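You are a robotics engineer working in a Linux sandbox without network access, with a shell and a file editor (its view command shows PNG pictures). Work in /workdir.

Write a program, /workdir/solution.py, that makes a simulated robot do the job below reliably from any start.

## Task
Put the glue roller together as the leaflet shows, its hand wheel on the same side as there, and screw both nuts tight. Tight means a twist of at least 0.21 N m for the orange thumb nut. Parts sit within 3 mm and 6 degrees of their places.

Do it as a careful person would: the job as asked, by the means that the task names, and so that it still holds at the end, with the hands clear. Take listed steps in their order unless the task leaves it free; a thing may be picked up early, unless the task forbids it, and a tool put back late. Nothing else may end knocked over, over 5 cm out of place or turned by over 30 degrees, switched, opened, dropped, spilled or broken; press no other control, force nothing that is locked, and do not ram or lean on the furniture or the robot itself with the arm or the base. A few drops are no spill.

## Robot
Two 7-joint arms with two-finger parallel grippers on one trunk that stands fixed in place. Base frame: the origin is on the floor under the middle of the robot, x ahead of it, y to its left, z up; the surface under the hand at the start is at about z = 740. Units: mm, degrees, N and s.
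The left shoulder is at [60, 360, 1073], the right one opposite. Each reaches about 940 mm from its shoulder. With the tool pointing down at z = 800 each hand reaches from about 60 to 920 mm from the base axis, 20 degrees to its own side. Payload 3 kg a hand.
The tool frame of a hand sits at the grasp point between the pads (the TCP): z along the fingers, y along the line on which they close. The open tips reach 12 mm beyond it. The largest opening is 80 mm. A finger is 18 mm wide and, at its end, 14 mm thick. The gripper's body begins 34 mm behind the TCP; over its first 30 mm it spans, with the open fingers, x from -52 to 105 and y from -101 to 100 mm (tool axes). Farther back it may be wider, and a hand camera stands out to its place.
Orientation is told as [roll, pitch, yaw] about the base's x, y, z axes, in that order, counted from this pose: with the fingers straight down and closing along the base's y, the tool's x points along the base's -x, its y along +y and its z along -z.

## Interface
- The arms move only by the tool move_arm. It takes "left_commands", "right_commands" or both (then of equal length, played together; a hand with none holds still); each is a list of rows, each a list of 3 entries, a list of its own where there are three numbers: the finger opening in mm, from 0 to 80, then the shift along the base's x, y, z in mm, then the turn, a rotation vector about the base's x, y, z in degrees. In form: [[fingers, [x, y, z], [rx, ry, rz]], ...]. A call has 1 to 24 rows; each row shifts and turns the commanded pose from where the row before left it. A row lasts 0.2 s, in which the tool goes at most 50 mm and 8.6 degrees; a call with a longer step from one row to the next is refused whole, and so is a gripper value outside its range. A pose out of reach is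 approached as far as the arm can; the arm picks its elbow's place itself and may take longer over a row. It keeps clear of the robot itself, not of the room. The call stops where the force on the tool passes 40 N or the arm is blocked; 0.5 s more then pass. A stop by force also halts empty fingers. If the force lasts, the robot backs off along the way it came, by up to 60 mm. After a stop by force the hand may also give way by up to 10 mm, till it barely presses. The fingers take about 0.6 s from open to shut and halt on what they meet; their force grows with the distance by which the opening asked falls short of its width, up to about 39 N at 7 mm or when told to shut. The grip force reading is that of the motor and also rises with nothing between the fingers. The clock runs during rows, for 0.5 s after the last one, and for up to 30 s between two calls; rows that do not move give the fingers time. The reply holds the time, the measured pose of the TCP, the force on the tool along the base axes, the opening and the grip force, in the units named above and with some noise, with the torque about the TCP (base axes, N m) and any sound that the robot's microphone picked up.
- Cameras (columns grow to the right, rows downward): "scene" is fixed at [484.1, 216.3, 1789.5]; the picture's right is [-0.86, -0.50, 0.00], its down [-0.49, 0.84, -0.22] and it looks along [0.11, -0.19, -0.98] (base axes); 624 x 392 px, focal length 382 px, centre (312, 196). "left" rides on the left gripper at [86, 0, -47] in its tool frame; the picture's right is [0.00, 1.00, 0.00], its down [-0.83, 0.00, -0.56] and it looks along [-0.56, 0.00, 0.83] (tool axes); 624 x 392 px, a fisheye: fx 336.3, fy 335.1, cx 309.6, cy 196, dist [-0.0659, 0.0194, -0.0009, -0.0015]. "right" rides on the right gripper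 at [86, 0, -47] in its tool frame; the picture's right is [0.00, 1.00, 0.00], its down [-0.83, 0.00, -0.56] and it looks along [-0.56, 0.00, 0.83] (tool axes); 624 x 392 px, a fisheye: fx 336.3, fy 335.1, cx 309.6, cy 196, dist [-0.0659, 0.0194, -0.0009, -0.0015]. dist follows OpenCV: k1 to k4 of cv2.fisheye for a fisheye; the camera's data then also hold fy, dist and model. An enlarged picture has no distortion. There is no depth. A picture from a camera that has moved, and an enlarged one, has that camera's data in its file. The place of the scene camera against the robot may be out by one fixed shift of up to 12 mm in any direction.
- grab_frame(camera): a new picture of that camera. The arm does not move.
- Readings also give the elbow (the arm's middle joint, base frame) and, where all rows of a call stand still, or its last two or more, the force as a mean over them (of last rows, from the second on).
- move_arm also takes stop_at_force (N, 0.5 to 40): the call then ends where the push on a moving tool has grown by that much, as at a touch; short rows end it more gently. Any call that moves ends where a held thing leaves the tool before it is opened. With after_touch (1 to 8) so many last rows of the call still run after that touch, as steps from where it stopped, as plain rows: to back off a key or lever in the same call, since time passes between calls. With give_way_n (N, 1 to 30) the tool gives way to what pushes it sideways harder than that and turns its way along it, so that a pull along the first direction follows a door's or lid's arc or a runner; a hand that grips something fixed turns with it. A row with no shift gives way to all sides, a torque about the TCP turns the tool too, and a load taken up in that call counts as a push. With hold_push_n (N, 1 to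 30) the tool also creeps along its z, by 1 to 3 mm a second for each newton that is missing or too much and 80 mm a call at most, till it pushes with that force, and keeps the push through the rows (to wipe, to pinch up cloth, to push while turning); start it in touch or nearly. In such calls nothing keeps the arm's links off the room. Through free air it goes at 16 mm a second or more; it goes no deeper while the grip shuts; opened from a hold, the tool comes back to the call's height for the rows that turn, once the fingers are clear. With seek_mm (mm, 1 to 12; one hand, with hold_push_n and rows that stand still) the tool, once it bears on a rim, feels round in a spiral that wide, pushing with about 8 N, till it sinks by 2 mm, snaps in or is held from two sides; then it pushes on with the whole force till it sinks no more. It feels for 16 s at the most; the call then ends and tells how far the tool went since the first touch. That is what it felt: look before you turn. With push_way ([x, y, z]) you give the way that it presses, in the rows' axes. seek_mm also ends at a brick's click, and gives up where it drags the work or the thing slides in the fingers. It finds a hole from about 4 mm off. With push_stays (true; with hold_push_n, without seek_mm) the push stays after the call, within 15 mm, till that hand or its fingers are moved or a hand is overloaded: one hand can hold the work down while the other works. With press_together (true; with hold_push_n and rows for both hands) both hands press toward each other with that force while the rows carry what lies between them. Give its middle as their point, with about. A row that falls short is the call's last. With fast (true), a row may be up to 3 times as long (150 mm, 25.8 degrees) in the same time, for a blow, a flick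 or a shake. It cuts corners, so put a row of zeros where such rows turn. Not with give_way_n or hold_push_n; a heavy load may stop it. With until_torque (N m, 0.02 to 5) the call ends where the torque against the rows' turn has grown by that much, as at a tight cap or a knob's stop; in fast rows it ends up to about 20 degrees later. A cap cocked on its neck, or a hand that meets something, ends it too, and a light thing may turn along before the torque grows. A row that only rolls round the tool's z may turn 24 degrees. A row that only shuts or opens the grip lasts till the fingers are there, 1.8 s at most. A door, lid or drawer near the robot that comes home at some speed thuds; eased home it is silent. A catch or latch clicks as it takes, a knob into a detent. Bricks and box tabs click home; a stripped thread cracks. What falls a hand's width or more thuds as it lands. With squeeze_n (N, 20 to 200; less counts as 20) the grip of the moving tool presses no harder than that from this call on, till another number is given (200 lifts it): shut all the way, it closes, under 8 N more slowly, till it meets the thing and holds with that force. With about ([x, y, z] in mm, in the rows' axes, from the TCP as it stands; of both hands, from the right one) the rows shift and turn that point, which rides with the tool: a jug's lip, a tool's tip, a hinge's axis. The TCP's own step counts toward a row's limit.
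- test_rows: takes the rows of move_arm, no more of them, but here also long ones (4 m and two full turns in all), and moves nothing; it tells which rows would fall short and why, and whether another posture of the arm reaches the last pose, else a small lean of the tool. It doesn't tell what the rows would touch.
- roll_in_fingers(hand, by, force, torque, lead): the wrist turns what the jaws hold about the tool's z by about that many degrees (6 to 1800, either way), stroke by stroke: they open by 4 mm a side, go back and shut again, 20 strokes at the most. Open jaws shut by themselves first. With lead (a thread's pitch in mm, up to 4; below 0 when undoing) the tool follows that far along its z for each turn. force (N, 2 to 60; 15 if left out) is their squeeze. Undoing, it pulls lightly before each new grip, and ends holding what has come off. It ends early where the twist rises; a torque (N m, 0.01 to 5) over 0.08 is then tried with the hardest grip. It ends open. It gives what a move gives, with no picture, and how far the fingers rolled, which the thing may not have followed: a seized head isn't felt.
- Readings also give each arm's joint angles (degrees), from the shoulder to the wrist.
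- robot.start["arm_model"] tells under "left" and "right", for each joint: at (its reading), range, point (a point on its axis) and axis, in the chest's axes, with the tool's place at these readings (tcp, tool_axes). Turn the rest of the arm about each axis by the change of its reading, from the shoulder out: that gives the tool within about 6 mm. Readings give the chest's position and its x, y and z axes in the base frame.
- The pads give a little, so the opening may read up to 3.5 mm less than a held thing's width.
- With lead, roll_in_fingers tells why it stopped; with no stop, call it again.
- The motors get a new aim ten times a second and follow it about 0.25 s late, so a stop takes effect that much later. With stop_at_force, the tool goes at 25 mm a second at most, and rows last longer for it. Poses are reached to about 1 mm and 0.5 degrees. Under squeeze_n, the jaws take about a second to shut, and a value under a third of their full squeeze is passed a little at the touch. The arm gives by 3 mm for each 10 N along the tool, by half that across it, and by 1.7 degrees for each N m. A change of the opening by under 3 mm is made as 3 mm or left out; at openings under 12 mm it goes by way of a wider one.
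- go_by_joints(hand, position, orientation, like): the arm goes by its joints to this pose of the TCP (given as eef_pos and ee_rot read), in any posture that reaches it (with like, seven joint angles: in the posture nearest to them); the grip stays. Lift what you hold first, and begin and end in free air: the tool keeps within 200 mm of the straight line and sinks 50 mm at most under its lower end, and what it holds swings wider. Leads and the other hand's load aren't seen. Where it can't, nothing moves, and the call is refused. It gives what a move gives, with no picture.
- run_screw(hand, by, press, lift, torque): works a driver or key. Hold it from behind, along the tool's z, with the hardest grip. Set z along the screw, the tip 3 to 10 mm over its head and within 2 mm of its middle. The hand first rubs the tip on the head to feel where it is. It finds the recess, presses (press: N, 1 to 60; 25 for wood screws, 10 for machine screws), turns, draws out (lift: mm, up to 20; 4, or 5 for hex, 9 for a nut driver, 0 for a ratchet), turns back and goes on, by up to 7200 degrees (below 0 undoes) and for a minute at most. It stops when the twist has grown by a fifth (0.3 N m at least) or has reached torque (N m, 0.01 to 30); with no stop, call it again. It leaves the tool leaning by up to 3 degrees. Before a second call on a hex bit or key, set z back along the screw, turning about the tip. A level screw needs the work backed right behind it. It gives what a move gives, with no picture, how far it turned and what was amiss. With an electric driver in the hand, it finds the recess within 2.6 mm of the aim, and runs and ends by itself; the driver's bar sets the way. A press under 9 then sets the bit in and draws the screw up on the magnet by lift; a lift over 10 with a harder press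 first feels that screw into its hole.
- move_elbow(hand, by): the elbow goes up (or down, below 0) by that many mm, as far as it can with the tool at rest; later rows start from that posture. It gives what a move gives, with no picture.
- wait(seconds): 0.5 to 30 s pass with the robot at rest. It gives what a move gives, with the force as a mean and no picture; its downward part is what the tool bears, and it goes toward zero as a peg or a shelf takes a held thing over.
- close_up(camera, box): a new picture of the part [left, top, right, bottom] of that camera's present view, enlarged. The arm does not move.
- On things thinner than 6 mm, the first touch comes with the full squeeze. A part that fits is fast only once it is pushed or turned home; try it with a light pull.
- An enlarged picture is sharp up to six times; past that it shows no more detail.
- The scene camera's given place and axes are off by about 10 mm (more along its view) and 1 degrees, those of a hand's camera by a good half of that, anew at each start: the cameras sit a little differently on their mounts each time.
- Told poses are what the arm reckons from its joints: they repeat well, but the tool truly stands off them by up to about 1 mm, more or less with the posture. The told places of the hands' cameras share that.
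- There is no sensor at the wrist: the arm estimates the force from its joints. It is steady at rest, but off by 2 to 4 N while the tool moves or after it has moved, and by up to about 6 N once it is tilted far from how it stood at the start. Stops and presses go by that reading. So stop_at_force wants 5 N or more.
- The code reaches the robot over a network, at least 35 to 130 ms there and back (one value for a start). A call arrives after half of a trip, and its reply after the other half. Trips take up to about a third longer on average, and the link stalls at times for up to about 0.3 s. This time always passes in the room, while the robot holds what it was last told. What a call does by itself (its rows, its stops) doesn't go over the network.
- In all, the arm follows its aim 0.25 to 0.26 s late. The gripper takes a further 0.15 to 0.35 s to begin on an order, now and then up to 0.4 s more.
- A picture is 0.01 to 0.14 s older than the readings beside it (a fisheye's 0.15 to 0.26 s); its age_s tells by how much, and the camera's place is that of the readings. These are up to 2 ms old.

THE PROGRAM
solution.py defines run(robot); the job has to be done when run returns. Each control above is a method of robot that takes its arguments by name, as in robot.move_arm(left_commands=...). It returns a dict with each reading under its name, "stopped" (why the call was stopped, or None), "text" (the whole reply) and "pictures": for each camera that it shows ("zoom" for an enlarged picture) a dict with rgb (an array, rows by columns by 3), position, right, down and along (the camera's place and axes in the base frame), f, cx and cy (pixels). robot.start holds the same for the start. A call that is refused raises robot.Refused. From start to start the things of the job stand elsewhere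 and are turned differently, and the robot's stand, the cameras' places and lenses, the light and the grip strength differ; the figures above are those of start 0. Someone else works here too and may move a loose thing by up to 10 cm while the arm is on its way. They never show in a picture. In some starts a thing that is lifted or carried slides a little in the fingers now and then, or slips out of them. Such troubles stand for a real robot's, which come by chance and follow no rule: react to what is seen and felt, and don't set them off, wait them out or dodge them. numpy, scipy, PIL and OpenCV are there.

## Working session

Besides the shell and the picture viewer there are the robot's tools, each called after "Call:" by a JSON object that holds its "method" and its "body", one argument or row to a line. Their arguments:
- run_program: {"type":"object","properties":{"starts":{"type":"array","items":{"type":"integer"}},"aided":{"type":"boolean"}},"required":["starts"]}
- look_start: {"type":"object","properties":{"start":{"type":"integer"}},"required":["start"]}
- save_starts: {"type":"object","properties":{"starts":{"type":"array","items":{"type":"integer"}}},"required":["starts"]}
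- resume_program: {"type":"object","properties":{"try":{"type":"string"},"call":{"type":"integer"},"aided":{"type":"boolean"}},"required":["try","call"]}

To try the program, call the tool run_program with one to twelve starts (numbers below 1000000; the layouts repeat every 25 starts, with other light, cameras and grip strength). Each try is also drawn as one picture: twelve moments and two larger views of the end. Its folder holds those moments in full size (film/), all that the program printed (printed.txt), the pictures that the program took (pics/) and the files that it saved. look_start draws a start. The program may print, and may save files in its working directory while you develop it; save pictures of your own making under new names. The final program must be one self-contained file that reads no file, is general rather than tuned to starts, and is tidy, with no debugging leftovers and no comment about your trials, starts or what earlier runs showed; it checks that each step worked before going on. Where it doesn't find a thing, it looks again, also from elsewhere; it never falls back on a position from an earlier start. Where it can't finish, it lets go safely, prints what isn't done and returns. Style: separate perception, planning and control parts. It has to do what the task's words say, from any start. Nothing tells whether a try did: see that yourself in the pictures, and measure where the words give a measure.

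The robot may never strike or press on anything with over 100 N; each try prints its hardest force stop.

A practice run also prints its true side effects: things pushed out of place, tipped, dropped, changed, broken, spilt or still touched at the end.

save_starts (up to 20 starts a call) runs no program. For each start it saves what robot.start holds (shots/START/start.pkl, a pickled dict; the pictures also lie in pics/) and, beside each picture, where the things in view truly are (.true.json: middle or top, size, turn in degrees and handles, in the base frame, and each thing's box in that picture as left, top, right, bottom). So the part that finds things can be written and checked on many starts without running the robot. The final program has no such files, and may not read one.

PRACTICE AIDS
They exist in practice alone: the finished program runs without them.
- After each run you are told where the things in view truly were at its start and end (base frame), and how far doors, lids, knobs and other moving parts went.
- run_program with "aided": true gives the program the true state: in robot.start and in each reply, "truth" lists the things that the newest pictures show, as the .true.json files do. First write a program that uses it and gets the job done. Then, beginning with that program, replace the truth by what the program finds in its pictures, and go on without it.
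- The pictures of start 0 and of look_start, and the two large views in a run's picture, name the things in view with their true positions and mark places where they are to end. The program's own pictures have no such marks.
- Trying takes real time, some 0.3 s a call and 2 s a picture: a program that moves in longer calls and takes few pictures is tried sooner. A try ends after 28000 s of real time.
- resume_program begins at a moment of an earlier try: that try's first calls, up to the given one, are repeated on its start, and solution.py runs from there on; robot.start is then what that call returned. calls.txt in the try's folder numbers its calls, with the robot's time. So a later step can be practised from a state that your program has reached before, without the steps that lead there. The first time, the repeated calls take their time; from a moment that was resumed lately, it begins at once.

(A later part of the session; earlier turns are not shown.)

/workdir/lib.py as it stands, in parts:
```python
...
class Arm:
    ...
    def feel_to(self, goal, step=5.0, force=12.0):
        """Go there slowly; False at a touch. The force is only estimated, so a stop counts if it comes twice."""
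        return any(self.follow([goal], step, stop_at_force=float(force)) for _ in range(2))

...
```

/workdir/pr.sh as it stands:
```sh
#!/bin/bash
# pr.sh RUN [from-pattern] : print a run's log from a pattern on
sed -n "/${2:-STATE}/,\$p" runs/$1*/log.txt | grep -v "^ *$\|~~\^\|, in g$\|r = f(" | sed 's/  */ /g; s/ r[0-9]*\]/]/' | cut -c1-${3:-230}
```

```bash
cd /workdir; python3 summ.py 027 | cut -c1-900
```

```text
027_start0 calls 1019 real 1494 step13 | drag ; drag ; drag ; 249:STOPPED move_arm stopped in row 17 (left hand): the held thing left the tool; the commanded pose is now the me ; 249:!the left arm was stopped on its way: stopped in row 17 (left hand): the held thing left the tool; the commanded pose is now the measured one. ; 299:down(glue trough) ; 501:down(nylon bearing) ; 629:down(blue cap) ; 724:STOPPED move_arm stopped in row 4 (right hand): the held thing left the tool; the commanded pose is now the me ; 726:!the bridge bar did not come up. ; 831:STOPPED move_arm stopped in row 10 (right hand): the held thing left the tool; the commanded pose is now the m ; 831:!the right arm was stopped on its way: stopped in row 10 (right hand): the held thing left the tool; the commanded pose is now the measured one. ; 894:lineup6(thumb nut) ; 943:lineup5(feed table) ; 945:stuck feed table 6.1/8
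027_start1 calls 332 real 479 step2 | drag ; drag ; drag ; 330:!the steel roller can't go in as it is held. ; 330:down(steel roller) ; 330:!there is no room to put the steel roller down. ; 330:down(steel roller) ; 330:!there is no room to put the steel roller down. ; 330:down(steel roller) ; 330:!there is no room to put the steel roller down. ; 330:down(steel roller) ; 330:!there is no room to put the steel roller down. ; 330:down(steel roller) ; 330:!there is no room to put the steel roller down. ; 330:down(steel roller) ; 330:!there is no room to put the steel roller down. ; 330:down(steel roller) ; 330:!there is no room to put the steel roller down. ; 330:down(steel roller) ; 330:!there is no room to put the steel roller down. ; 330:down(steel roller) ; 330:!there is no room to put the steel roller down. ; !!<run_path>.Hopeless: too many tries ; 330:down(steel roller) ; 330:!there is 
027_start2 calls 808 real 1177 step13 | drag ; 212:lineup5(glue trough) ; 302:down(steel roller) ; 309:stuck steel roller 2.4/15.0 ; 364:STOPPED move_arm stopped in row 4 (right hand): the held thing left the tool; the commanded pose is now the me ; 364:!the nylon bearing did not come up. ; 498:down(blue cap) ; 558:down(blue cap) ; 638:UNSEATED bridge bar ; left 0 | low frame p78:0.49,p164:0.53,p169:0.51,p170:0.51
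027_start4 calls 842 real 1127 step13 | 167:STOPPED move_arm stopped in row 7 (left hand): the held thing left the tool; the commanded pose is now the mea ; 167:!the left arm was stopped on its way: stopped in row 7 (left hand): the held thing left the tool; the commanded pose is now the measured one. ; 231:lineup5(glue trough) ; 247:!the bronze bearing has left the fingers. ; 253:STOPPED move_arm stopped in row 1 (left hand): the held thing left the tool; the commanded pose is now the mea ; 569:lineup5(bridge bar) ; 589:STOPPED move_arm stopped in row 4 (right hand): the held thing left the tool; the commanded pose is now the me ; 589:!the bridge bar did not come up. ; 662:!the thumb nut is not in the fingers as it should be. ; 662:down(thumb nut) ; 694:!the thumb nut is not where it was. ; 793:down(feed table) ; left 0 | low thumb nut p149:0.33,p149:0.35,p156:0.00
027_start5 calls 386 real 544 step4 | drag ; 351:down(nylon bearing) ; 383:down(nylon bearing) ; 383:!no free way leads there. ; 384:down(nylon bearing) ; 384:!no free way leads there. ; 384:down(nylon bearing) ; 384:!no free way leads there. ; 384:down(nylon bearing) ; 384:!no free way leads there. ; 384:down(nylon bearing) ; 384:!no free way leads there. ; 384:down(nylon bearing) ; 384:!no free way leads there. ; 384:down(nylon bearing) ; 384:!no free way leads there. ; 384:down(nylon bearing) ; 384:!no free way leads there. ; 384:down(nylon bearing) ; 384:!no free way leads there. ; !!<run_path>.Hopeless: too many tries ; 384:down(nylon bearing) ; 384:!no free way leads there. ; left 9 | low 
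027_start6 calls 972 real 1244 step9 | drag ; drag ; drag ; 361:down(bronze bearing) ; 467:stuck nylon bearing 3.8/62.4 ; 478:stuck nylon bearing 3.9/62.9 ; 489:stuck nylon bearing 3.8/62.6 ; 519:down(nylon bearing) ; 694:lineup5(bridge bar) ; 717:STOPPED move_arm stopped in row 19 (right hand): the held thing left the tool; the commanded pose is now the m ; 717:!the right arm was stopped on its way: stopped in row 19 (right hand): the held thing left the tool; the commanded pose is now the measured one. ; 745:!there is no way to take the bridge bar. ; 773:!there is no way to take the bridge bar. ; 800:!there is no way to take the bridge bar. ; 827:!there is no way to take the bridge bar. ; 861:!there is no way to take the bridge bar. ; 889:!there is no way to take the bridge bar. ; 916:!there is no way to take the bridge bar. ; 941:!there is no way to take the bridge bar. ; 969:!there i
```

```bash
cd /workdir; ./pr.sh 027_start1 "STATE step2" 200 | head -9; echo; ./pr.sh 027_start5 "STATE step4" 200 | head -22; tail -4 runs/027_start5/moves.txt | sed 's/  */ /g' | cut -c1-250
```

```text
[310 527s] STATE step2
[310 527s] take steel roller [784.9 235.3 778.3] left w44 tcp[10. 0. 3.5] lean 0 open 62 cost 2.0+1.0
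[318 546s] best steel roller p[86] 0.68 seen 1.00 tint 0.63 [785. 248.5 777.6] [ 1. 0.2 -90.7] n1 moved [-0.1 -0. -0.7] [ 1. 0.3 -0. ]
[322 552s] take -> gap 43.3 F[-1.4 0. -2.8] M[ 0. -0. 0.2] tcp[9.9 0.3 3.6]
[326 556s] best steel roller p[87] 0.77 seen 1.00 tint 0.77 [785.1 248. 818. ] [ 1. 0.1 -90.8] n1 moved [ 0. 0.3 -0.3] [ 0. -0.1 -0. ]
[326 556s] pick_up -> gap 43.3 F[-0.8 -0.5 -5.5] M[-0. -0.1 -0.1] tcp[ 9.9 -0. 4. ] [ -0.6 -0. -180. ] x[-0. -1. -0.]
[330 562s] best steel roller p[88] 0.48 seen 0.75 tint 0.85 [666.5 -40.4 918.9] [ -0.2 3.5 178.5] n1 moved [-1.2 -0.1 -1.1] [ 0. 3.6 -0.1]
[330 562s] best steel roller p[88] 0.73 seen 0.63 tint 0.88 [659.8 -40.2 918.4] [ -0.2 4.7 178.5] n46 moved [ 6.7 0. -0.1] [-0. 1.2 0. ]
[330 562s] best frame p[88] 0.71 seen 0.38 tint 0.67 [664.6 -40.2 740. ] [ 0. -0. 178.5] n1 moved [ 1. -0.3 0. ] [ 0. -0. -0.1]

[338 569s] STATE step4
[338 569s] take nylon bearing [ 845.4 -178.5 754.7] right w36 tcp[14.4 0. 5. ] lean 10 open 54 cost 3.0+0.7
[343 582s] best nylon bearing p[92] 0.66 seen 0.80 tint 1.00 [ 845.9 -178.7 753.6] [ 175.1 -82.8 -175.2] n1 moved [-1.2 -0.2 -0.3] [ 0. 2.8 -0.2]
[347 588s] take -> gap 35.3 F[ 0.8 -0.3 0.3] M[0.2 0. 0.1] tcp[14.1 -0.1 4.9]
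[351 592s] best nylon bearing p[93] 0.68 seen 0.91 tint 1.00 [ 844.6 -178.9 793.1] [ 176.9 -79.7 -176.9] n1 moved [-0.5 -0.3 1.4] [ 0.2 -3. 0. ]
[351 592s] pick_up -> gap 35.3 F[1.7 0.7 0.1] M[-0. 0.2 -0.2] tcp[14.8 0.3 2.7] [-0.1 92.9 -0.2] x[-0.2 -0. 1. ]
[351 592s] put_down nylon bearing
[357 606s] lower -> 15.0 left -0.5 F[-0.1 -0.4 3.9]
[359 610s] put_down -> [ 754.8 -238.8 810.8]
[362 613s] patches grey 762,-243 a1353 | white 760,-242 a1649
[362 613s] patches 
[369 623s] search nylon bearing p[95, 96] 0.68 seen 1.00 tint 0.97 [ 758.1 -240.2 757.8] [-60.5 -89.8 30.4] 
[369 623s] take nylon bearing [ 758.1 -240.2 757.6] right w36 tcp[11.6 0. 12.5] lean 30 open 54 cost 2.6+2.8
[375 637s] best nylon bearing p[97] 0.75 seen 0.90 tint 0.97 [ 757.8 -240.7 757.4] [161.8 -89.8 168.2] n1 moved [-0.2 -0.6 -0.1] [ 0.1 -0.2 -0.1]
[379 643s] take -> gap 35.7 F[ 1.3 -0.7 2.2] M[ 0.2 0.2 -0.1] tcp[11.5 0.3 12.9]
[383 647s] best nylon bearing p[98] 0.76 seen 0.96 tint 0.97 [ 757.6 -240.1 798. ] [-45.2 -90. 15.2] n1 moved [0. 0.2 0.7] [ 0.3 0. -0.1]
[383 647s] pick_up -> gap 35.7 F[ 1. -0.7 1.1] M[ 0.3 0.1 -0. ] tcp[11.5 0.2 12.2] [-0.3 60.1 -0.1] x[0. 0. 1.]
[383 647s] put_down nylon bearing
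Setback: no free way leads there.
[384 648s] put_down nylon bearing
Setback: no free way leads there.
[384 648s] put_down nylon bearing
379 r 1 [0 0 0] [0 0 0] open 0 {} | at [ 746.8 -234. 769.1] lag [-0.3 0.4 -0.1] [-0.2 0.2 -0.3] F [ 1.3 -0.7 2.2] M [ 0.2 0.2 -0.1] gap 35.7 q [ 37 52 -28 104 -14 9 67] 
380 r 4 [0. 0. 6.] [ 0. -0. 0.] open 0 {} | at [ 746.7 -234.3 775. ] lag [-0.4 0.1 -0.2] [-0.2 0.2 -0.3] F [ 1.1 -0.7 0.7] M [ 0.2 0.2 -0.2] gap 35.7 q [ 37 51 -28 104 -14 10 66] 
381 r 4 [ 0. 0. 34.] [ 0. -0. 0.] open 0 {} | at [ 747. -233.6 809.9] lag [-0.1 0.8 0.7] [-0.2 0.2 -0.3] F [ 1. -0.8 1. ] M [ 0.3 0. -0.1] gap 35.7 q [ 38 46 -28 106 -15 12 65] 
385 r 22 [-296.7 -286.1 240.4] [ 8.6 29.6 28.8] open 0 {} | at [ 450.1 -520.5 1049.6] lag [-0.1 -0.6 -0.4] [ 0.3 -0. -0.1] F [ 1.8 -0.7 0.1] M [ 0.2 0.2 -0.1] gap 35.3 q [ 17 -26 -37 143 -17 59 -8] 
```

```bash
cd /workdir && ./pr.sh 027_start6 "STATE step9" 170 | grep -v " frame \|calibrated" | head -18; awk '$1>=465 && $1<=468 || $1>=498 && $1<=502' runs/027_start6/moves.txt | sed 's/  */ /g; s/stop_at_force/s/' | cut -c1-190
```

```text
[702 1211s] STATE step9
[702 1211s] take bridge bar [ 686.2 -265. 752. ] right w18 tcp[ 0. 0. 12.5] lean 0 open 36 cost 2.2+0.6
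[708 1225s] best bridge bar p[156] 0.70 seen 1.00 tint 0.77 [ 686.7 -266. 752.7] [ -0.2 0.1 -120.9] n1 moved [0.5 0.9 0.7] [-0.2 0.1 0.2]
[712 1231s] take -> gap 16.8 F[1.1 0.9 0.7] M[-0.1 0.1 -0.1] tcp[ 0.2 0.8 12.4]
[716 1235s] best bridge bar p[157] 0.84 seen 0.84 tint 0.83 [ 685.5 -265.6 792.2] [ 0.1 -0.2 -121.3] n1 moved [ 0.5 -0.5 0.5] [ 0.1 0. -0.5]
[716 1235s] pick_up -> gap 16.8 F[ 0.3 0.8 -0.7] M[0. 0. 0.] tcp[-0.3 1.2 11.9] [ 0.1 0.1 -89.5] x[-0.5 -0.9 0. ]
[717 1239s] STOPPED move_arm stopped in row 19 (right hand): the held thing left the tool; the commanded pose is now the measured one
Setback: the right arm was stopped on its way: stopped in row 19 (right hand): the held thing left the tool; the commanded pose is now the measured one.
[733 1268s] patches 
[738 1281s] patches grey 690,-78 a507 | white 693,-73 a409
[745 1291s] search bridge bar p[162, 163] 0.69 seen 1.00 tint 0.47 [685.6 -76. 757.5] [-47.5 -89.4 20.8] 
Setback: there is no way to take the bridge bar.
[759 1318s] patches 
[765 1333s] patches grey 690,-77 a459 | white 691,-77 a463
[773 1344s] search bridge bar p[168, 169] 0.70 seen 1.00 tint 0.52 [685.9 -75.9 757.1] [-43.8 -89.4 17.1] 
Setback: there is no way to take the bridge bar.
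[788 1373s] patches 
[793 1388s] patches grey 681,-73 a389 | white 681,-74 a507
465 r 8 [ 0. 0. -7.] [-0. -0. -0.] open 0 {'s': 7.0} | at [646.2 138.7 885.7] lag [-0.2 0.2 0.4] [ 0.5 -0.2 -0.4] F [ 0.4 -0.1 0.1] M [0.2 0. 0. ] gap 18.9 q [ 33 54 12 64 -11 63 21] 
466 r 14 [ 0. 0. -52.4] [-0. -0. -0.] open 0 {'s': 14.0} | at [646.4 138.4 834.1] lag [ 0. -0.1 1.2] [ 0.5 -0.2 -0.4] F [0.5 0.5 2. ] M [-0. 0.1 0. ] gap 18.9 q [ 33 58 11 64 -11 58 21] 
467 r 4 [ 0. 0. -3.] [-0. -0. -0.] open 0 {'s': 14.0} | at [646.5 138.5 834. ] lag [0.1 0. 4.1] [ 0.4 -0.2 -0.4] F [-1.5 -1.3 7.4] M [-0.1 0.1 0. ] gap 18.9 q [ 33 58 11 64 -11 59 21] 
468 r 21 [ 0. -0.1 62.7] [ 0.5 -0.1 -0.4] open 0 {'s': 20.0} | at [646.4 138.8 892.5] lag [ 0. 0.4 -0.1] [ 0.2 -0.4 0. ] F [-0.7 -0.2 -1.2] M [ 0.1 -0.1 -0.1] gap 18.9 q [ 33 53 12 65 -11 63
498 r 8 [ 0. 0. -7.] [-0. 0. -0.] open 0 {'s': 14.5} | at [646.6 138.8 884.7] lag [ 0.3 0.3 -0. ] [-0.1 0.3 0. ] F [-1. 0.3 0.1] M [-0. -0.2 -0.1] gap 18.9 q [ 34 54 11 64 -10 63 21] 
499 r 14 [ 0. 0. -52.3] [-0. -0. -0.] open 0 {'s': 14.5} | at [646.2 139.2 832.4] lag [-0.1 0.7 -0. ] [-0.1 0.3 0. ] F [2. 1.5 0.3] M [-0.2 0.1 0.1] gap 18.9 q [ 33 59 12 63 -12 59 22] 
500 r 4 [ 0. 0. -3.] [-0. -0. -0.] open 0 {'s': 14.5} | at [646.2 139.1 830. ] lag [-0.1 0.6 0.6] [-0.1 0.3 0. ] F [1.7 1.1 0.6] M [-0.2 0.1 0.1] gap 18.9 q [ 33 59 12 63 -12 59 22] 
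501 r 1 [0 0 0] [0 0 0] open 29 {} | at [646.2 139.1 830. ] lag [-0.1 0.6 0.6] [-0.1 0.3 0. ] F [1.7 1.3 0.7] M [-0.2 0.1 0.1] gap 29.0 q [ 33 59 12 63 -12 59 22] 
502 r 9 [ 0.1 -0.2 40. ] [-0. -0. -0.] open 29 {'s': 12.0} | at [646.1 138.7 869.3] lag [-0.3 0.4 -0.1] [-0.1 0.3 0. ] F [ 0.1 0.9 -0.2] M [-0.1 -0. -0. ] gap 29.0 q [ 32 55 13 64 -12 62 21]
```

```bash
cd /workdir && ls && wc -l src/*.py && cat src/00_geometry.py src/10_parts.py
```

```text
base.py
build.py
cmp.py
dev.py
dims.py
ed.py
ex1.py
ex2.py
ex3.py
ex4.py
ex5.py
ex_job.py
ex_nut.py
ex_survey.py
ex_t.py
hooks.py
lib.py
meas.py
offline.py
pics
pr.sh
py
quick.py
res.py
runs
sh.py
sheet.py
shots
solution.py
src
start0
summ.py
tab.py
tmp
why.py
   280 src/00_geometry.py
   253 src/10_parts.py
   486 src/20_perception.py
   224 src/30_planning.py
   210 src/32_grasps.py
   117 src/34_drag.py
   116 src/40_control.py
   300 src/50_survey.py
   188 src/60_handling.py
   127 src/70_job.py
  2301 total
"""Assemble the glue roller: find each part by fitting its shape to the hand cameras' pictures,
plan a grasp that suits both the pick and the fit, put the part in, and check it."""
import itertools
from dataclasses import dataclass, field
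from functools import cached_property, lru_cache, partial

import cv2
import numpy as np
from numpy.lib.stride_tricks import sliding_window_view
from scipy.linalg import block_diag
from scipy.optimize import least_squares
from scipy.spatial import ConvexHull
from scipy.spatial.transform import Rotation

# ======================================================================================
# Geometry: poses are 4 x 4 matrices, lengths are in mm and angles in degrees
# ======================================================================================
EX, EY, EZ = np.eye(3)


def pose(position=(0, 0, 0), rotation=None):
    result = np.eye(4)
    result[:3, 3] = position
    if rotation is not None:
        result[:3, :3] = rotation
    return result


def shift(x=0.0, y=0.0, z=0.0):
    return pose((x, y, z))


def turn(axis, angle=1.0):
    return pose(rotation=Rotation.from_rotvec(np.asarray(axis, float) * angle, degrees=True).as_matrix())


def turn_about(point, axis, angle=1.0):
    return pose(point) @ turn(axis, angle) @ pose(-np.asarray(point, float))


inverse = np.linalg.inv


def apply(transform, points):
    return np.asarray(points, float) @ transform[:3, :3].T + transform[:3, 3]


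def unit(vectors):
    vectors = np.asarray(vectors, float)
    return vectors / np.maximum(np.linalg.norm(vectors, axis=-1, keepdims=True), 1e-12)


def rotation_vector(transform):
    return Rotation.from_matrix(transform[:3, :3]).as_rotvec(degrees=True)


def angle_between(a, b):
    return float(np.degrees(np.arccos(np.clip(unit(a) @ unit(b), -1, 1))))


def difference(a, b):
    """Distance and angle between two poses."""
    return (float(np.linalg.norm(a[:3, 3] - b[:3, 3])),
            float(np.linalg.norm(rotation_vector(inverse(a) @ b))))


def heading(transform):
    return float(np.degrees(np.arctan2(transform[1, 0], transform[0, 0])))


def wrap(angle, period=360.0):
    return (angle + period / 2) % period - period / 2


def nudge(steps):
    """Poses for shifts (mm) and turns (radians), six numbers each."""
    steps = np.asarray(steps, float)
    result = np.tile(np.eye(4), steps.shape[:-1] + (1, 1))
    result[..., :3, 3] = steps[..., :3]
    result[..., :3, :3] = Rotation.from_rotvec(steps[..., 3:]).as_matrix()
    return result


def align(a, b):
    """Smallest turn that takes direction a to direction b."""
    axis = np.cross(a, b)
    if np.linalg.norm(axis) < 1e-9:
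        axis = np.cross(a, EX if abs(unit(a)[0]) < 0.9 else EY)
    return turn(unit(axis), angle_between(a, b))


def blend(a, b, share):
    """Pose on the straight way from a to b."""
    result = turn(rotation_vector(b @ inverse(a)), share) @ a
    result[:3, 3] = a[:3, 3] + share * (b[:3, 3] - a[:3, 3])
    return result


def sphere_points(count):
    heights = 1 - (2 * np.arange(count) + 1) / count
    angles = np.arange(count) * np.pi * (3 - np.sqrt(5))
    return np.c_[np.sqrt(1 - heights ** 2)[:, None] * np.c_[np.cos(angles), np.sin(angles)], heights]


def arc(centre, radius, start, end, count):
    angles = np.radians(np.linspace(start, end, count))
    return [(centre[0] + radius * np.cos(a), centre[1] + radius * np.sin(a)) for a in angles]


def circle(centre, radius, count=32):
    return arc(centre, radius, 0, 360, count + 1)[:-1]


def rectangle(x0, x1, y0, y1, radius=0.0):
    if not radius:
        return [(x0, y0), (x1, y0), (x1, y1), (x0, y1)]
    corners = [(x0 + radius, y0 + radius), (x1 - radius, y0 + radius),
               (x1 - radius, y1 - radius), (x0 + radius, y1 - radius)]
    return [p for k, c in enumerate(corners) for p in arc(c, radius, 180 + 90 * k, 270 + 90 * k, 6)]


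def grid(low, high, spacing):
    """Middles of cells of about that size that fill a rectangle."""
    size = np.asarray(high) - low
    counts = np.maximum(np.round(size / spacing), 1).astype(int)
    return [low + (np.array(cell) + 0.5) * size / counts for cell in np.ndindex(*counts)]


ALONG_X = pose(rotation=np.array([EY, EZ, EX]).T)
DIRECTIONS = sphere_points(400)


class Solids:
    """A union of convex bodies, each given by the points that span it."""

    def __init__(self, bodies):
        self.bodies = [np.asarray(body, float) for body in bodies]
        planes = [np.unique(ConvexHull(body).equations.round(5), axis=0) for body in self.bodies]
        self.starts = np.cumsum([0] + [len(p) for p in planes[:-1]])
        self.planes = np.vstack(planes).astype(np.float32)
        self.corners = np.vstack(self.bodies)
        self.low, self.high = self.corners.min(0), self.corners.max(0)

    @cached_property
    def cloud(self):
        """Points along the bodies' edges."""
        lines = []
        for body in self.bodies:
            pairs = {tuple(sorted(pair)) for face in ConvexHull(body).simplices
                     for pair in itertools.combinations(face, 2)}
            lines += [np.linspace(body[a], body[b], int(np.linalg.norm(body[a] - body[b]) / 4) + 2)
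                      for a, b in pairs]
        points = np.vstack([self.corners] + lines)
        return points[np.unique(np.floor(points / 2.5), axis=0, return_index=True)[1]]

    def heights(self, points):
        return self.planes[:, :3] @ np.asarray(points, np.float32).T + self.planes[:, 3:]

    def distance(self, points):
        """Lower bound of each point's distance, negative inside."""
        return np.maximum.reduceat(self.heights(points), self.starts).min(0)

    def clearance(self, points, enough):
        """Least distance of the points, or `enough` if all are farther."""
        near = points[((points > self.low - enough) & (points < self.high + enough)).all(1)]
        return min(enough, float(self.distance(near).min())) if len(near) else enough

    def hides(self, points, eye, skin=0.25):
        """Whether the line from each point to the eye runs through a body."""
        near = self.heights(points) + skin
        rate = self.heights(eye[None]) + skin - near
        rate[np.abs(rate) < 1e-6] = 1e-6
        meet = -near / rate
        enter = np.maximum.reduceat(np.where(rate < 0, meet, 0), self.starts)
        leave = np.minimum.reduceat(np.where(rate > 0, meet, 1), self.starts)
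        return (np.maximum(enter, 0) < np.minimum(leave, 1)).any(0)


class Shape:
    """A rigid thing: points on its edges for fitting it to pictures, and solids for what it fills."""

    def __init__(self, spacing, bevel=0.0):
        self.spacing, self.bevel = spacing, bevel
        self._edges, self._bodies, self._outlines = [], [], {}

    def edge(self, a, b, face_a, face_b, place=np.eye(4), drawn=False):
        a, b = apply(place, a), apply(place, b)
        faces = unit([face_a, face_b]) @ place[:3, :3].T
        length = np.linalg.norm(b - a)
        count = max(1, round(round(length + 0.137) / self.spacing))
        creased = faces[0] @ faces[1] < np.cos(np.radians(28))
        traits = [creased or drawn, min(length / count / self.spacing, 1.0), self.bevel * creased]
        for share in (np.arange(count) + 0.5) / count:
            self._edges.append(np.r_[a + share * (b - a), (b - a) / length, faces.ravel(), traits])

    def body(self, points, place=np.eye(4)):
        self._bodies.append(apply(place, points))

    def block(self, outline, low, high, place=np.eye(4)):
        self.body([(x, y, z) for x, y in outline for z in (low, high)], place)

    def walls(self, outline, low, high, place=np.eye(4), rims=(True, True)):
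        """Edges of a counter-clockwise outline that is drawn out from low to high."""
        outline = np.asarray(outline, float)
        sides = np.roll(outline, -1, 0) - outline
        faces = np.c_[sides[:, 1], -sides[:, 0], np.zeros(len(sides))]
        for k, (corner, side) in enumerate(zip(outline, sides)):
            self.edge((*corner, low), (*corner, high), faces[k - 1], faces[k], place)
            for z, cap, wanted in zip((low, high), (-EZ, EZ), rims):
                if wanted:
                    self.edge((*corner, z), (*(corner + side), z), faces[k], cap, place)

    def rim(self, outline, z, face, place=np.eye(4)):
        """An outline that shows whenever the face that it lies in does."""
        for a, b in zip(outline, np.roll(outline, -1, 0)):
            self.edge((*a, z), (*b, z), face, face, place, drawn=True)

    def prism(self, outline, low, high, place=np.eye(4), rims=(True, True)):
        self.walls(outline, low, high, place, rims)
        self.block(outline, low, high, place)

    def lathe(self, profile, place=np.eye(4), count=32, rims=(True, True)):
        """A convex turned body from (radius, z) pairs with rising z."""
        profile = np.asarray(profile, float)
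        slopes = [(0, -1)] + [(dz, -dr) for dr, dz in np.diff(profile, axis=0)] + [(0, 1)]
        wanted = [rims[0]] + [True] * (len(profile) - 2) + [rims[1]]

        def at(pair, k):
            angle = 2 * np.pi * k / count
            return pair[0] * np.cos(angle), pair[0] * np.sin(angle), pair[1]

        for k in range(count):
            for i, ring in enumerate(profile):
                if wanted[i]:
                    self.edge(at(ring, k), at(ring, k + 1), at(slopes[i], k + 0.5),
                              at(slopes[i + 1], k + 0.5), place)
                if i:
                    self.edge(at(profile[i - 1], k), at(ring, k), at(slopes[i], k - 0.5),
                              at(slopes[i], k + 0.5), place)
        self.body([at(ring, k * count / 16) for ring in profile for k in range(16)], place)

    def finish(self):
        table = np.array(self._edges)
        self.points, self.tangents, self.face_a, self.face_b = np.split(table[:, :12], 4, axis=1)
        self.sharp, self.weights, self.bevels = table[:, 12] > 0, table[:, 13], table[:, 14:]
        self.solids = Solids(self._bodies)
        self.centre = (self.solids.low + self.solids.high) / 2
        self.radius = float(np.linalg.norm(self.solids.corners - self.centre, axis=1).max())
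        spread = self.solids.low + (self.solids.high - self.solids.low) * (
            np.arange(2000)[:, None] * np.sqrt([2, 3, 5]) % 1)
        self.inner = spread[self.solids.distance(spread) < -0.5][:30]
        return self

    def facing(self, eye):
        """Indices of the edge points that an eye at this place can see."""
        sight = eye - self.points
        front_a, front_b = (self.face_a * sight).sum(1) > 0, (self.face_b * sight).sum(1) > 0
        index = np.flatnonzero((front_a != front_b) | (self.sharp & front_a))
        return index[~self.solids.hides(self.points[index], eye)]

    def outline(self, direction, count=80):
        """Indices of evenly spread edge points that show from about this direction."""
        key = int(np.argmax(DIRECTIONS @ direction))
        if key not in self._outlines:
            index = self.facing(self.centre + 350 * DIRECTIONS[key])
            total = np.cumsum(self.weights[index])
            self._outlines[key] = index[np.searchsorted(total, (np.arange(count) + 0.5) * total[-1] / count)]
        return self._outlines[key]

    def seen_at(self, index, eye):
        """Where these edge points show, their rounding allowed for, and how exactly (0 to 1)."""
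        points, bevels = self.points[index], self.bevels[index]
        face_a, face_b, sight = self.face_a[index], self.face_b[index], eye - self.points[index]
        outline = ((face_a * sight).sum(1) * (face_b * sight).sum(1) < 0)[:, None]
        middle = unit(face_a + face_b)
        grazing = unit(np.cross(self.tangents[index], sight))
        grazing *= np.sign((grazing * middle).sum(1, keepdims=True))
        core = points - bevels * middle / np.maximum((middle * face_a).sum(1, keepdims=True), 0.5)
        return (core + bevels * np.where(outline, grazing, middle),
                np.where(outline, 1.0, 1 / (1 + 3 * bevels))[:, 0])


# ======================================================================================
# The kit: shapes, where they may be gripped, and the leaflet's steps
# ======================================================================================
TABLE_TOP = 740.0
BOARD_THICKNESS = 8.0
UPRIGHT_X, POST_Y, POST_TOP, STUD_TOP = 72.0, 20.5, 112.8, 128.0
FINGER_TIP = 12.3
FULL_OPENING = 80.0


def frame_shape():
    """Origin on the table under the rollers' middle; x points to the hand wheel, y away from the feed."""
    shape = Shape(3, 1.2)
    shape.prism(rectangle(-100, 100, -88, 52), 0, 10)
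    for side in (-1, 1):
        low, high = side * UPRIGHT_X - 6, side * UPRIGHT_X + 6
        shape.bevel = 1.2
        shape.walls([(-28.4, 10), (28.4, 10), (28.4, POST_TOP), (12.6, POST_TOP), (12.6, 34),
                     (-12.6, 34), (-12.6, POST_TOP), (-28.4, POST_TOP)], low, high, ALONG_X)
        for y0, y1, top in ((-28.4, 28.4, 34), (-28.4, -12.6, POST_TOP), (12.6, 28.4, POST_TOP)):
            shape.block(rectangle(y0, y1, 10, top), low, high, ALONG_X)
        shape.bevel = 0
        shape.lathe([(6, 10), (6, 65)], shift(side * 42, -58), 24)
        for x, y, foot, top in ((UPRIGHT_X, -POST_Y, POST_TOP, 120), (UPRIGHT_X, POST_Y, POST_TOP, STUD_TOP),
                                (42, -58, 65, 72.6)):
            shape.lathe([(3, foot), (3, top - 1.85), (1.87, top)], shift(side * x, y), 16)
        shape.bevel = 0.7
        for x, y, dx, dy in ((27.1, -32.5, 5.8, 1.4), (27.1, 32.5, 5.8, 1.4), (56.5, 0, 1.4, 11.9)):
            shape.prism(rectangle(side * x - dx, side * x + dx, y - dy, y + dy), 10, 12.8)
    return shape.finish()


def board_shape(cradles):
    shape = Shape(4, 1.0)
    shape.prism(rectangle(-125, 125, -130, 130), 0, BOARD_THICKNESS)
    shape.spacing, shape.bevel = 3, 0.5
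    for x, (y, top) in itertools.product((-82, 62), cradles):
        shape.walls([(y - 14, 8), (y + 14, 8), (y + 14, top), (y + 11, top), (y, top - 11),
                     (y - 11, top), (y - 14, top)], x - 5, x + 5, ALONG_X)
        for side in (-1, 1):
            shape.block([(y, 8), (y + 14 * side, 8), (y + 14 * side, top), (y + 11 * side, top),
                         (y, top - 11)], x - 5, x + 5, ALONG_X)
    return shape.finish()


def leaflet_shape():
    shape = Shape(6)
    panel = shift(z=5) @ turn(EX, 60)
    shape.prism(rectangle(-210, 210, 0, 300), -3, 0, panel)
    for y in (8.3, 95.9, 181, 269):
        shape.edge((-201.6, y, 0), (201.6, y, 0), EZ, EZ, panel, drawn=True)
    for x in np.arange(-2, 3) * 100.8:
        shape.edge((x, 8.3, 0), (x, 269, 0), EZ, EZ, panel, drawn=True)
    shape.block([(3, 0), (170, 0), (150, 260)], -208, 208, ALONG_X)
    return shape.finish()


def bearing_shape(height, groove_above, groove_below):
    shape = Shape(1.2, 0.2)
    half, radius = height / 2, 5.43
    below = arc((0, -half), radius, 180, 0, 11) if groove_below else []
    above = arc((0, half), radius, 0, -180, 11) if groove_above else []
    for low, high, width in ((-9.6, -6.6, 18), (6.6, 9.6, 18), (-6.6, 6.6, 12)):
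        shape.walls([(-width, -half), *below, (width, -half), (width, half), *above, (-width, half)],
                    low, high, ALONG_X, rims=(width > 12, width > 12))
        for outline in (rectangle(-width, -radius, -half, half), rectangle(radius, width, -half, half),
                        rectangle(-width, width, radius * groove_below - half, half - radius * groove_above)):
            shape.block(outline, low, high, ALONG_X)
    return shape.finish()


def bar_shape():
    shape = Shape(1.2, 0.2)
    shape.prism(rectangle(-9, 9, -30, 30, 2), -4, 4)
    for y, side in itertools.product((-POST_Y, POST_Y), (-1, 1)):
        shape.rim(circle((0, y), 3.65, 20), 4 * side, side * EZ)
    return shape.finish()


def nut_shape():
    shape = Shape(1.2)
    radii = np.tile([13.87, 14.39, 15, 14.39], 12)
    shape.walls(radii[:, None] * circle((0, 0), 1, 48), 6, 17)
    shape.block(circle((0, 0), 14.3, 12), 6, 17)
    shape.lathe([(8, 0), (8, 6)], rims=(True, False))
    shape.rim(circle((0, 0), 3.4, 20), 17, EZ)
    shape.rim(circle((0, 0), 3.4, 20), 0, -EZ)
    return shape.finish()


def feed_table_shape():
    shape = Shape(2, 0.4)
    shape.prism(rectangle(-56, 56, -26, 26, 3), 0, 8)
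    shape.prism(rectangle(-33, -21, -24, 24), 8, 24)
    for x in (-42, 42):
        shape.rim(circle((x, 0), 3.6, 20), 8, EZ)
        shape.rim(circle((x, 0), 3.6, 20), 0, -EZ)
    return shape.finish()


def trough_shape():
    shape = Shape(2.5, 1.0)
    shape.walls(rectangle(-53.8, 53.8, -28.75, 28.75, 4.2), 1, 29.7)
    shape.rim(rectangle(-51.3, 51.3, -26.3, 26.3, 3), 29.7, EZ)
    shape.block(rectangle(-52, 52, -27, 27, 3), 0, 2)
    for side in (-1, 1):
        shape.block([(-50, side * 28.75), (50, side * 28.75), (53, side * 26.3), (-53, side * 26.3)], 1, 29.7)
        shape.block([(side * 53.8, -25), (side * 53.8, 25), (side * 51.3, 28), (side * 51.3, -28)], 1, 29.7)
    return shape.finish()


def roller_shape(radius, hand_wheel):
    shape = Shape(2.5)
    shape.lathe([(radius, -45), (radius, 45)], ALONG_X, 48)
    for place, end in ((ALONG_X, 92 if hand_wheel else 86), (turn(EZ, 180) @ ALONG_X, 86)):
        shape.lathe([(8, 45), (8, 61)], place, 24)
        shape.lathe([(5, 61), (5, end)], place, 24)
    if hand_wheel:
        shape.lathe([(9, 92), (9, 100)], ALONG_X, 24)
        shape.bevel = 2.0
        shape.lathe([(25, 100), (25, 112)], ALONG_X, 48)
    return shape.finish()


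@lru_cache(maxsize=None)
def hand_solids(inner, outer):
    """The hand in the tool frame, with the room that its fingers sweep between two openings."""
    def layers(*sections):
        return [(x, y, z) for x0, x1, y0, y1, z in sections for x, y in rectangle(x0, x1, y0, y1)]

    inner, outer = inner / 2, outer / 2
    bodies = [layers((-18, 18, -98, 98, -34), (-20, 20, -103, 103, -44), (-28, 28, -100, 100, -105)),
              layers((-52, -28, -17, 17, -83), (-52, -28, -17, 17, -45)),
              [(x, y, z) for x, z in ((74, -62), (92, -47), (100, -47), (112, -68), (92, -84)) for y in (-17, 17)],
              [(x, y, z) for x, z in ((28, -88), (28, -100), (85, -78), (80, -67)) for y in (-6, 6)],
              [(x, y, z) for x, y in circle((0, 0), 50, 12) for z in (-105, -260)]]
    for side in (-1, 1):
        bodies += [layers((-9, 9, side * inner, side * (outer + 14.5), FINGER_TIP),
                          (-9, 9, side * inner, side * (outer + 14.5), -5)),
                   layers((-9, 9, side * (inner + 2), side * (outer + 14.5), -5),
                          (-11, 11, side * (inner + 2), side * (outer + 26.5), -23),
                          (-11, 11, side * (inner + 2), side * (outer + 26.5), -34))]
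    return Solids(bodies)


@dataclass(eq=False)
class Grip:
    """A pair of faces for the pads: boxes between them, in the part's frame, and the ways to take them."""
    axis: np.ndarray
    boxes: list
    bites: tuple
    offsets: tuple = (0,)
    angles: tuple = tuple(range(0, 360, 10))


@dataclass(eq=False)
class Kind:
    """A sort of thing. twins are the turns that leave it the same, berth is extra room kept round it,
    its weight (N) acts at x = balance, and faint allows for edges that show poorly."""
    name: str
    shape: Shape
    colour: str = None
    twins: tuple = (np.eye(4),)
    grips: tuple = ()
    stands: bool = False
    rolls: bool = False
    berth: float = 0.0
    weight: float = 0.5
    balance: float = 0.0
    faint: float = 0.0


@dataclass(eq=False)
class Step:
    """One part's seat in the frame, how far above it the part is lined up, and how far it may slide home."""
    kind: Kind
    seat: np.ndarray
    entry: float
    fall: float = 0.0


HALF_TURN = (np.eye(4), turn(EZ, 180))
BOX_TURNS = HALF_TURN + (turn(EX, 180), turn(EY, 180))


def bearing_kind(name, colour, height, groove_above, groove_below):
    half = height / 2
    flanges = [((x - 1.5, -18, -half), (x + 1.5, 18, half)) for x in (-8.1, 8.1)]
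    grips = (Grip(EX, [((-9.6, -18, -half), (9.6, 18, half))], (7.5, 10.3, 14, 19), (0, -6, 6)),
             Grip(EY, flanges, (7.5, 10, 12, 14, 19), (0, -5, 5, -9, 9)))
    twins = BOX_TURNS if groove_above == groove_below else HALF_TURN
    return Kind(name, bearing_shape(height, groove_above, groove_below), colour, twins, grips)


def roller_kind(name, colour, radius, hand_wheel, weight):
    grip = Grip(EY, [((-45, -radius, -5), (45, radius, 5))], (13.8,), (0, -10, 10, -16, 16, -24, 24),
                (0, -10, 10, -20, 20, -30, 30))
    twins = [turn(EX, angle) @ flip for angle in (0, -10, 10, -20, 20, -30, 30)
             for flip in HALF_TURN[:1 if hand_wheel else 2]]
    return Kind(name, roller_shape(radius, hand_wheel), colour, tuple(twins), (grip,), rolls=True,
                weight=weight, balance=8.0 * hand_wheel, faint=0.08)


SIDES = (-UPRIGHT_X, UPRIGHT_X)
FRAME = Kind("frame", frame_shape(), "red", stands=True, grips=(
    *[Grip(EY, [((x - 6, -28.4, 88), (x + 6, 28.4, POST_TOP))], (22,), angles=(0, -10, 10, -20, 20)) for x in SIDES],
    *[Grip(EX, [((x - 6, y - 7.9, 88), (x + 6, y + 7.9, POST_TOP))], (17,), angles=(0, -15, 15, -30, 30))
      for x in SIDES for y in (-POST_Y, POST_Y)]))
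LEAFLET = Kind("leaflet", leaflet_shape(), "grey", stands=True, berth=4.0)
BEARING_BOARD = Kind("bearing board", board_shape(()), twins=HALF_TURN, stands=True)
ROLLER_BOARD = Kind("roller board", board_shape(((2, 36), (90, 42))), stands=True)
TROUGH = Kind("glue trough", trough_shape(), "gold", HALF_TURN, (
    Grip(EY, [((-50, -28.75, 1), (50, 28.75, 29.7))], (12, 16, 22), (0, -10, 10, -18, 18, -30, 30)),))
BRONZE = bearing_kind("bronze bearing", "gold", 18, True, False)
NYLON = bearing_kind("nylon bearing", "white", 43, True, True)
CAP = bearing_kind("blue cap", "blue", 17.25, False, True)
STEEL = roller_kind("steel roller", "grey", 22, True, 6.0)
RUBBER = roller_kind("rubber roller", "green", 18, False, 2.0)
BAR = Kind("bridge bar", bar_shape(), "grey", BOX_TURNS, (
    Grip(EX, [((-9, -28, -4), (9, 28, 4))], (2.5, 3.8, 5.3, 6.3, 8, 11), (0, -8, 8, -16, 16)),
    Grip(EY, [((-7, -30, -4), (7, 30, 4))], (2.5, 3.8, 5.3, 6.3, 8, 11))))
NUT = Kind("thumb nut", nut_shape(), "orange", tuple(turn(EZ, angle) for angle in range(0, 360, 30)), (
    Grip(EY, [((-5, -14.5, 6), (5, 14.5, 17))], (11, 14)),))
FEED_TABLE = Kind("feed table", feed_table_shape(), "grey", grips=(
    Grip(EX, [((-33, -24, 8), (-21, 24, 24))], (12.5, 9), (0, -8, 8, -14, 14)),
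    Grip(EY, [((-53, -26, 0), (53, 26, 8))], (6.3, 8, 12), (0, -12, 12, 24, -40))))

STEPS = [Step(TROUGH, shift(z=10), 7),
         *[Step(BRONZE, shift(x, 0, 43), 82, fall=46) for x in SIDES],
         Step(STEEL, shift(z=52), 13),
         *[Step(NYLON, shift(x, 0, 73.5), 64, fall=5) for x in SIDES],
         Step(RUBBER, shift(z=95), 13),
         *[Step(CAP, shift(x, 0, 103.6), 21, fall=10) for x in SIDES],
         *[Step(BAR, shift(x, 0, POST_TOP + 4), 18, fall=2) for x in SIDES],
         *[Step(NUT, shift(x, POST_Y, POST_TOP + 8), 10) for x in SIDES],
         Step(FEED_TABLE, shift(0, -58, 65), 10.5, fall=2)]


@dataclass(eq=False)
class Thing:
    kind: Kind
    pose: np.ndarray
    step: Step = None

    @property
    def centre(self):
        return apply(self.pose, self.kind.shape.centre)

    @property
    def solids(self):
        return self.kind.shape.solids
```

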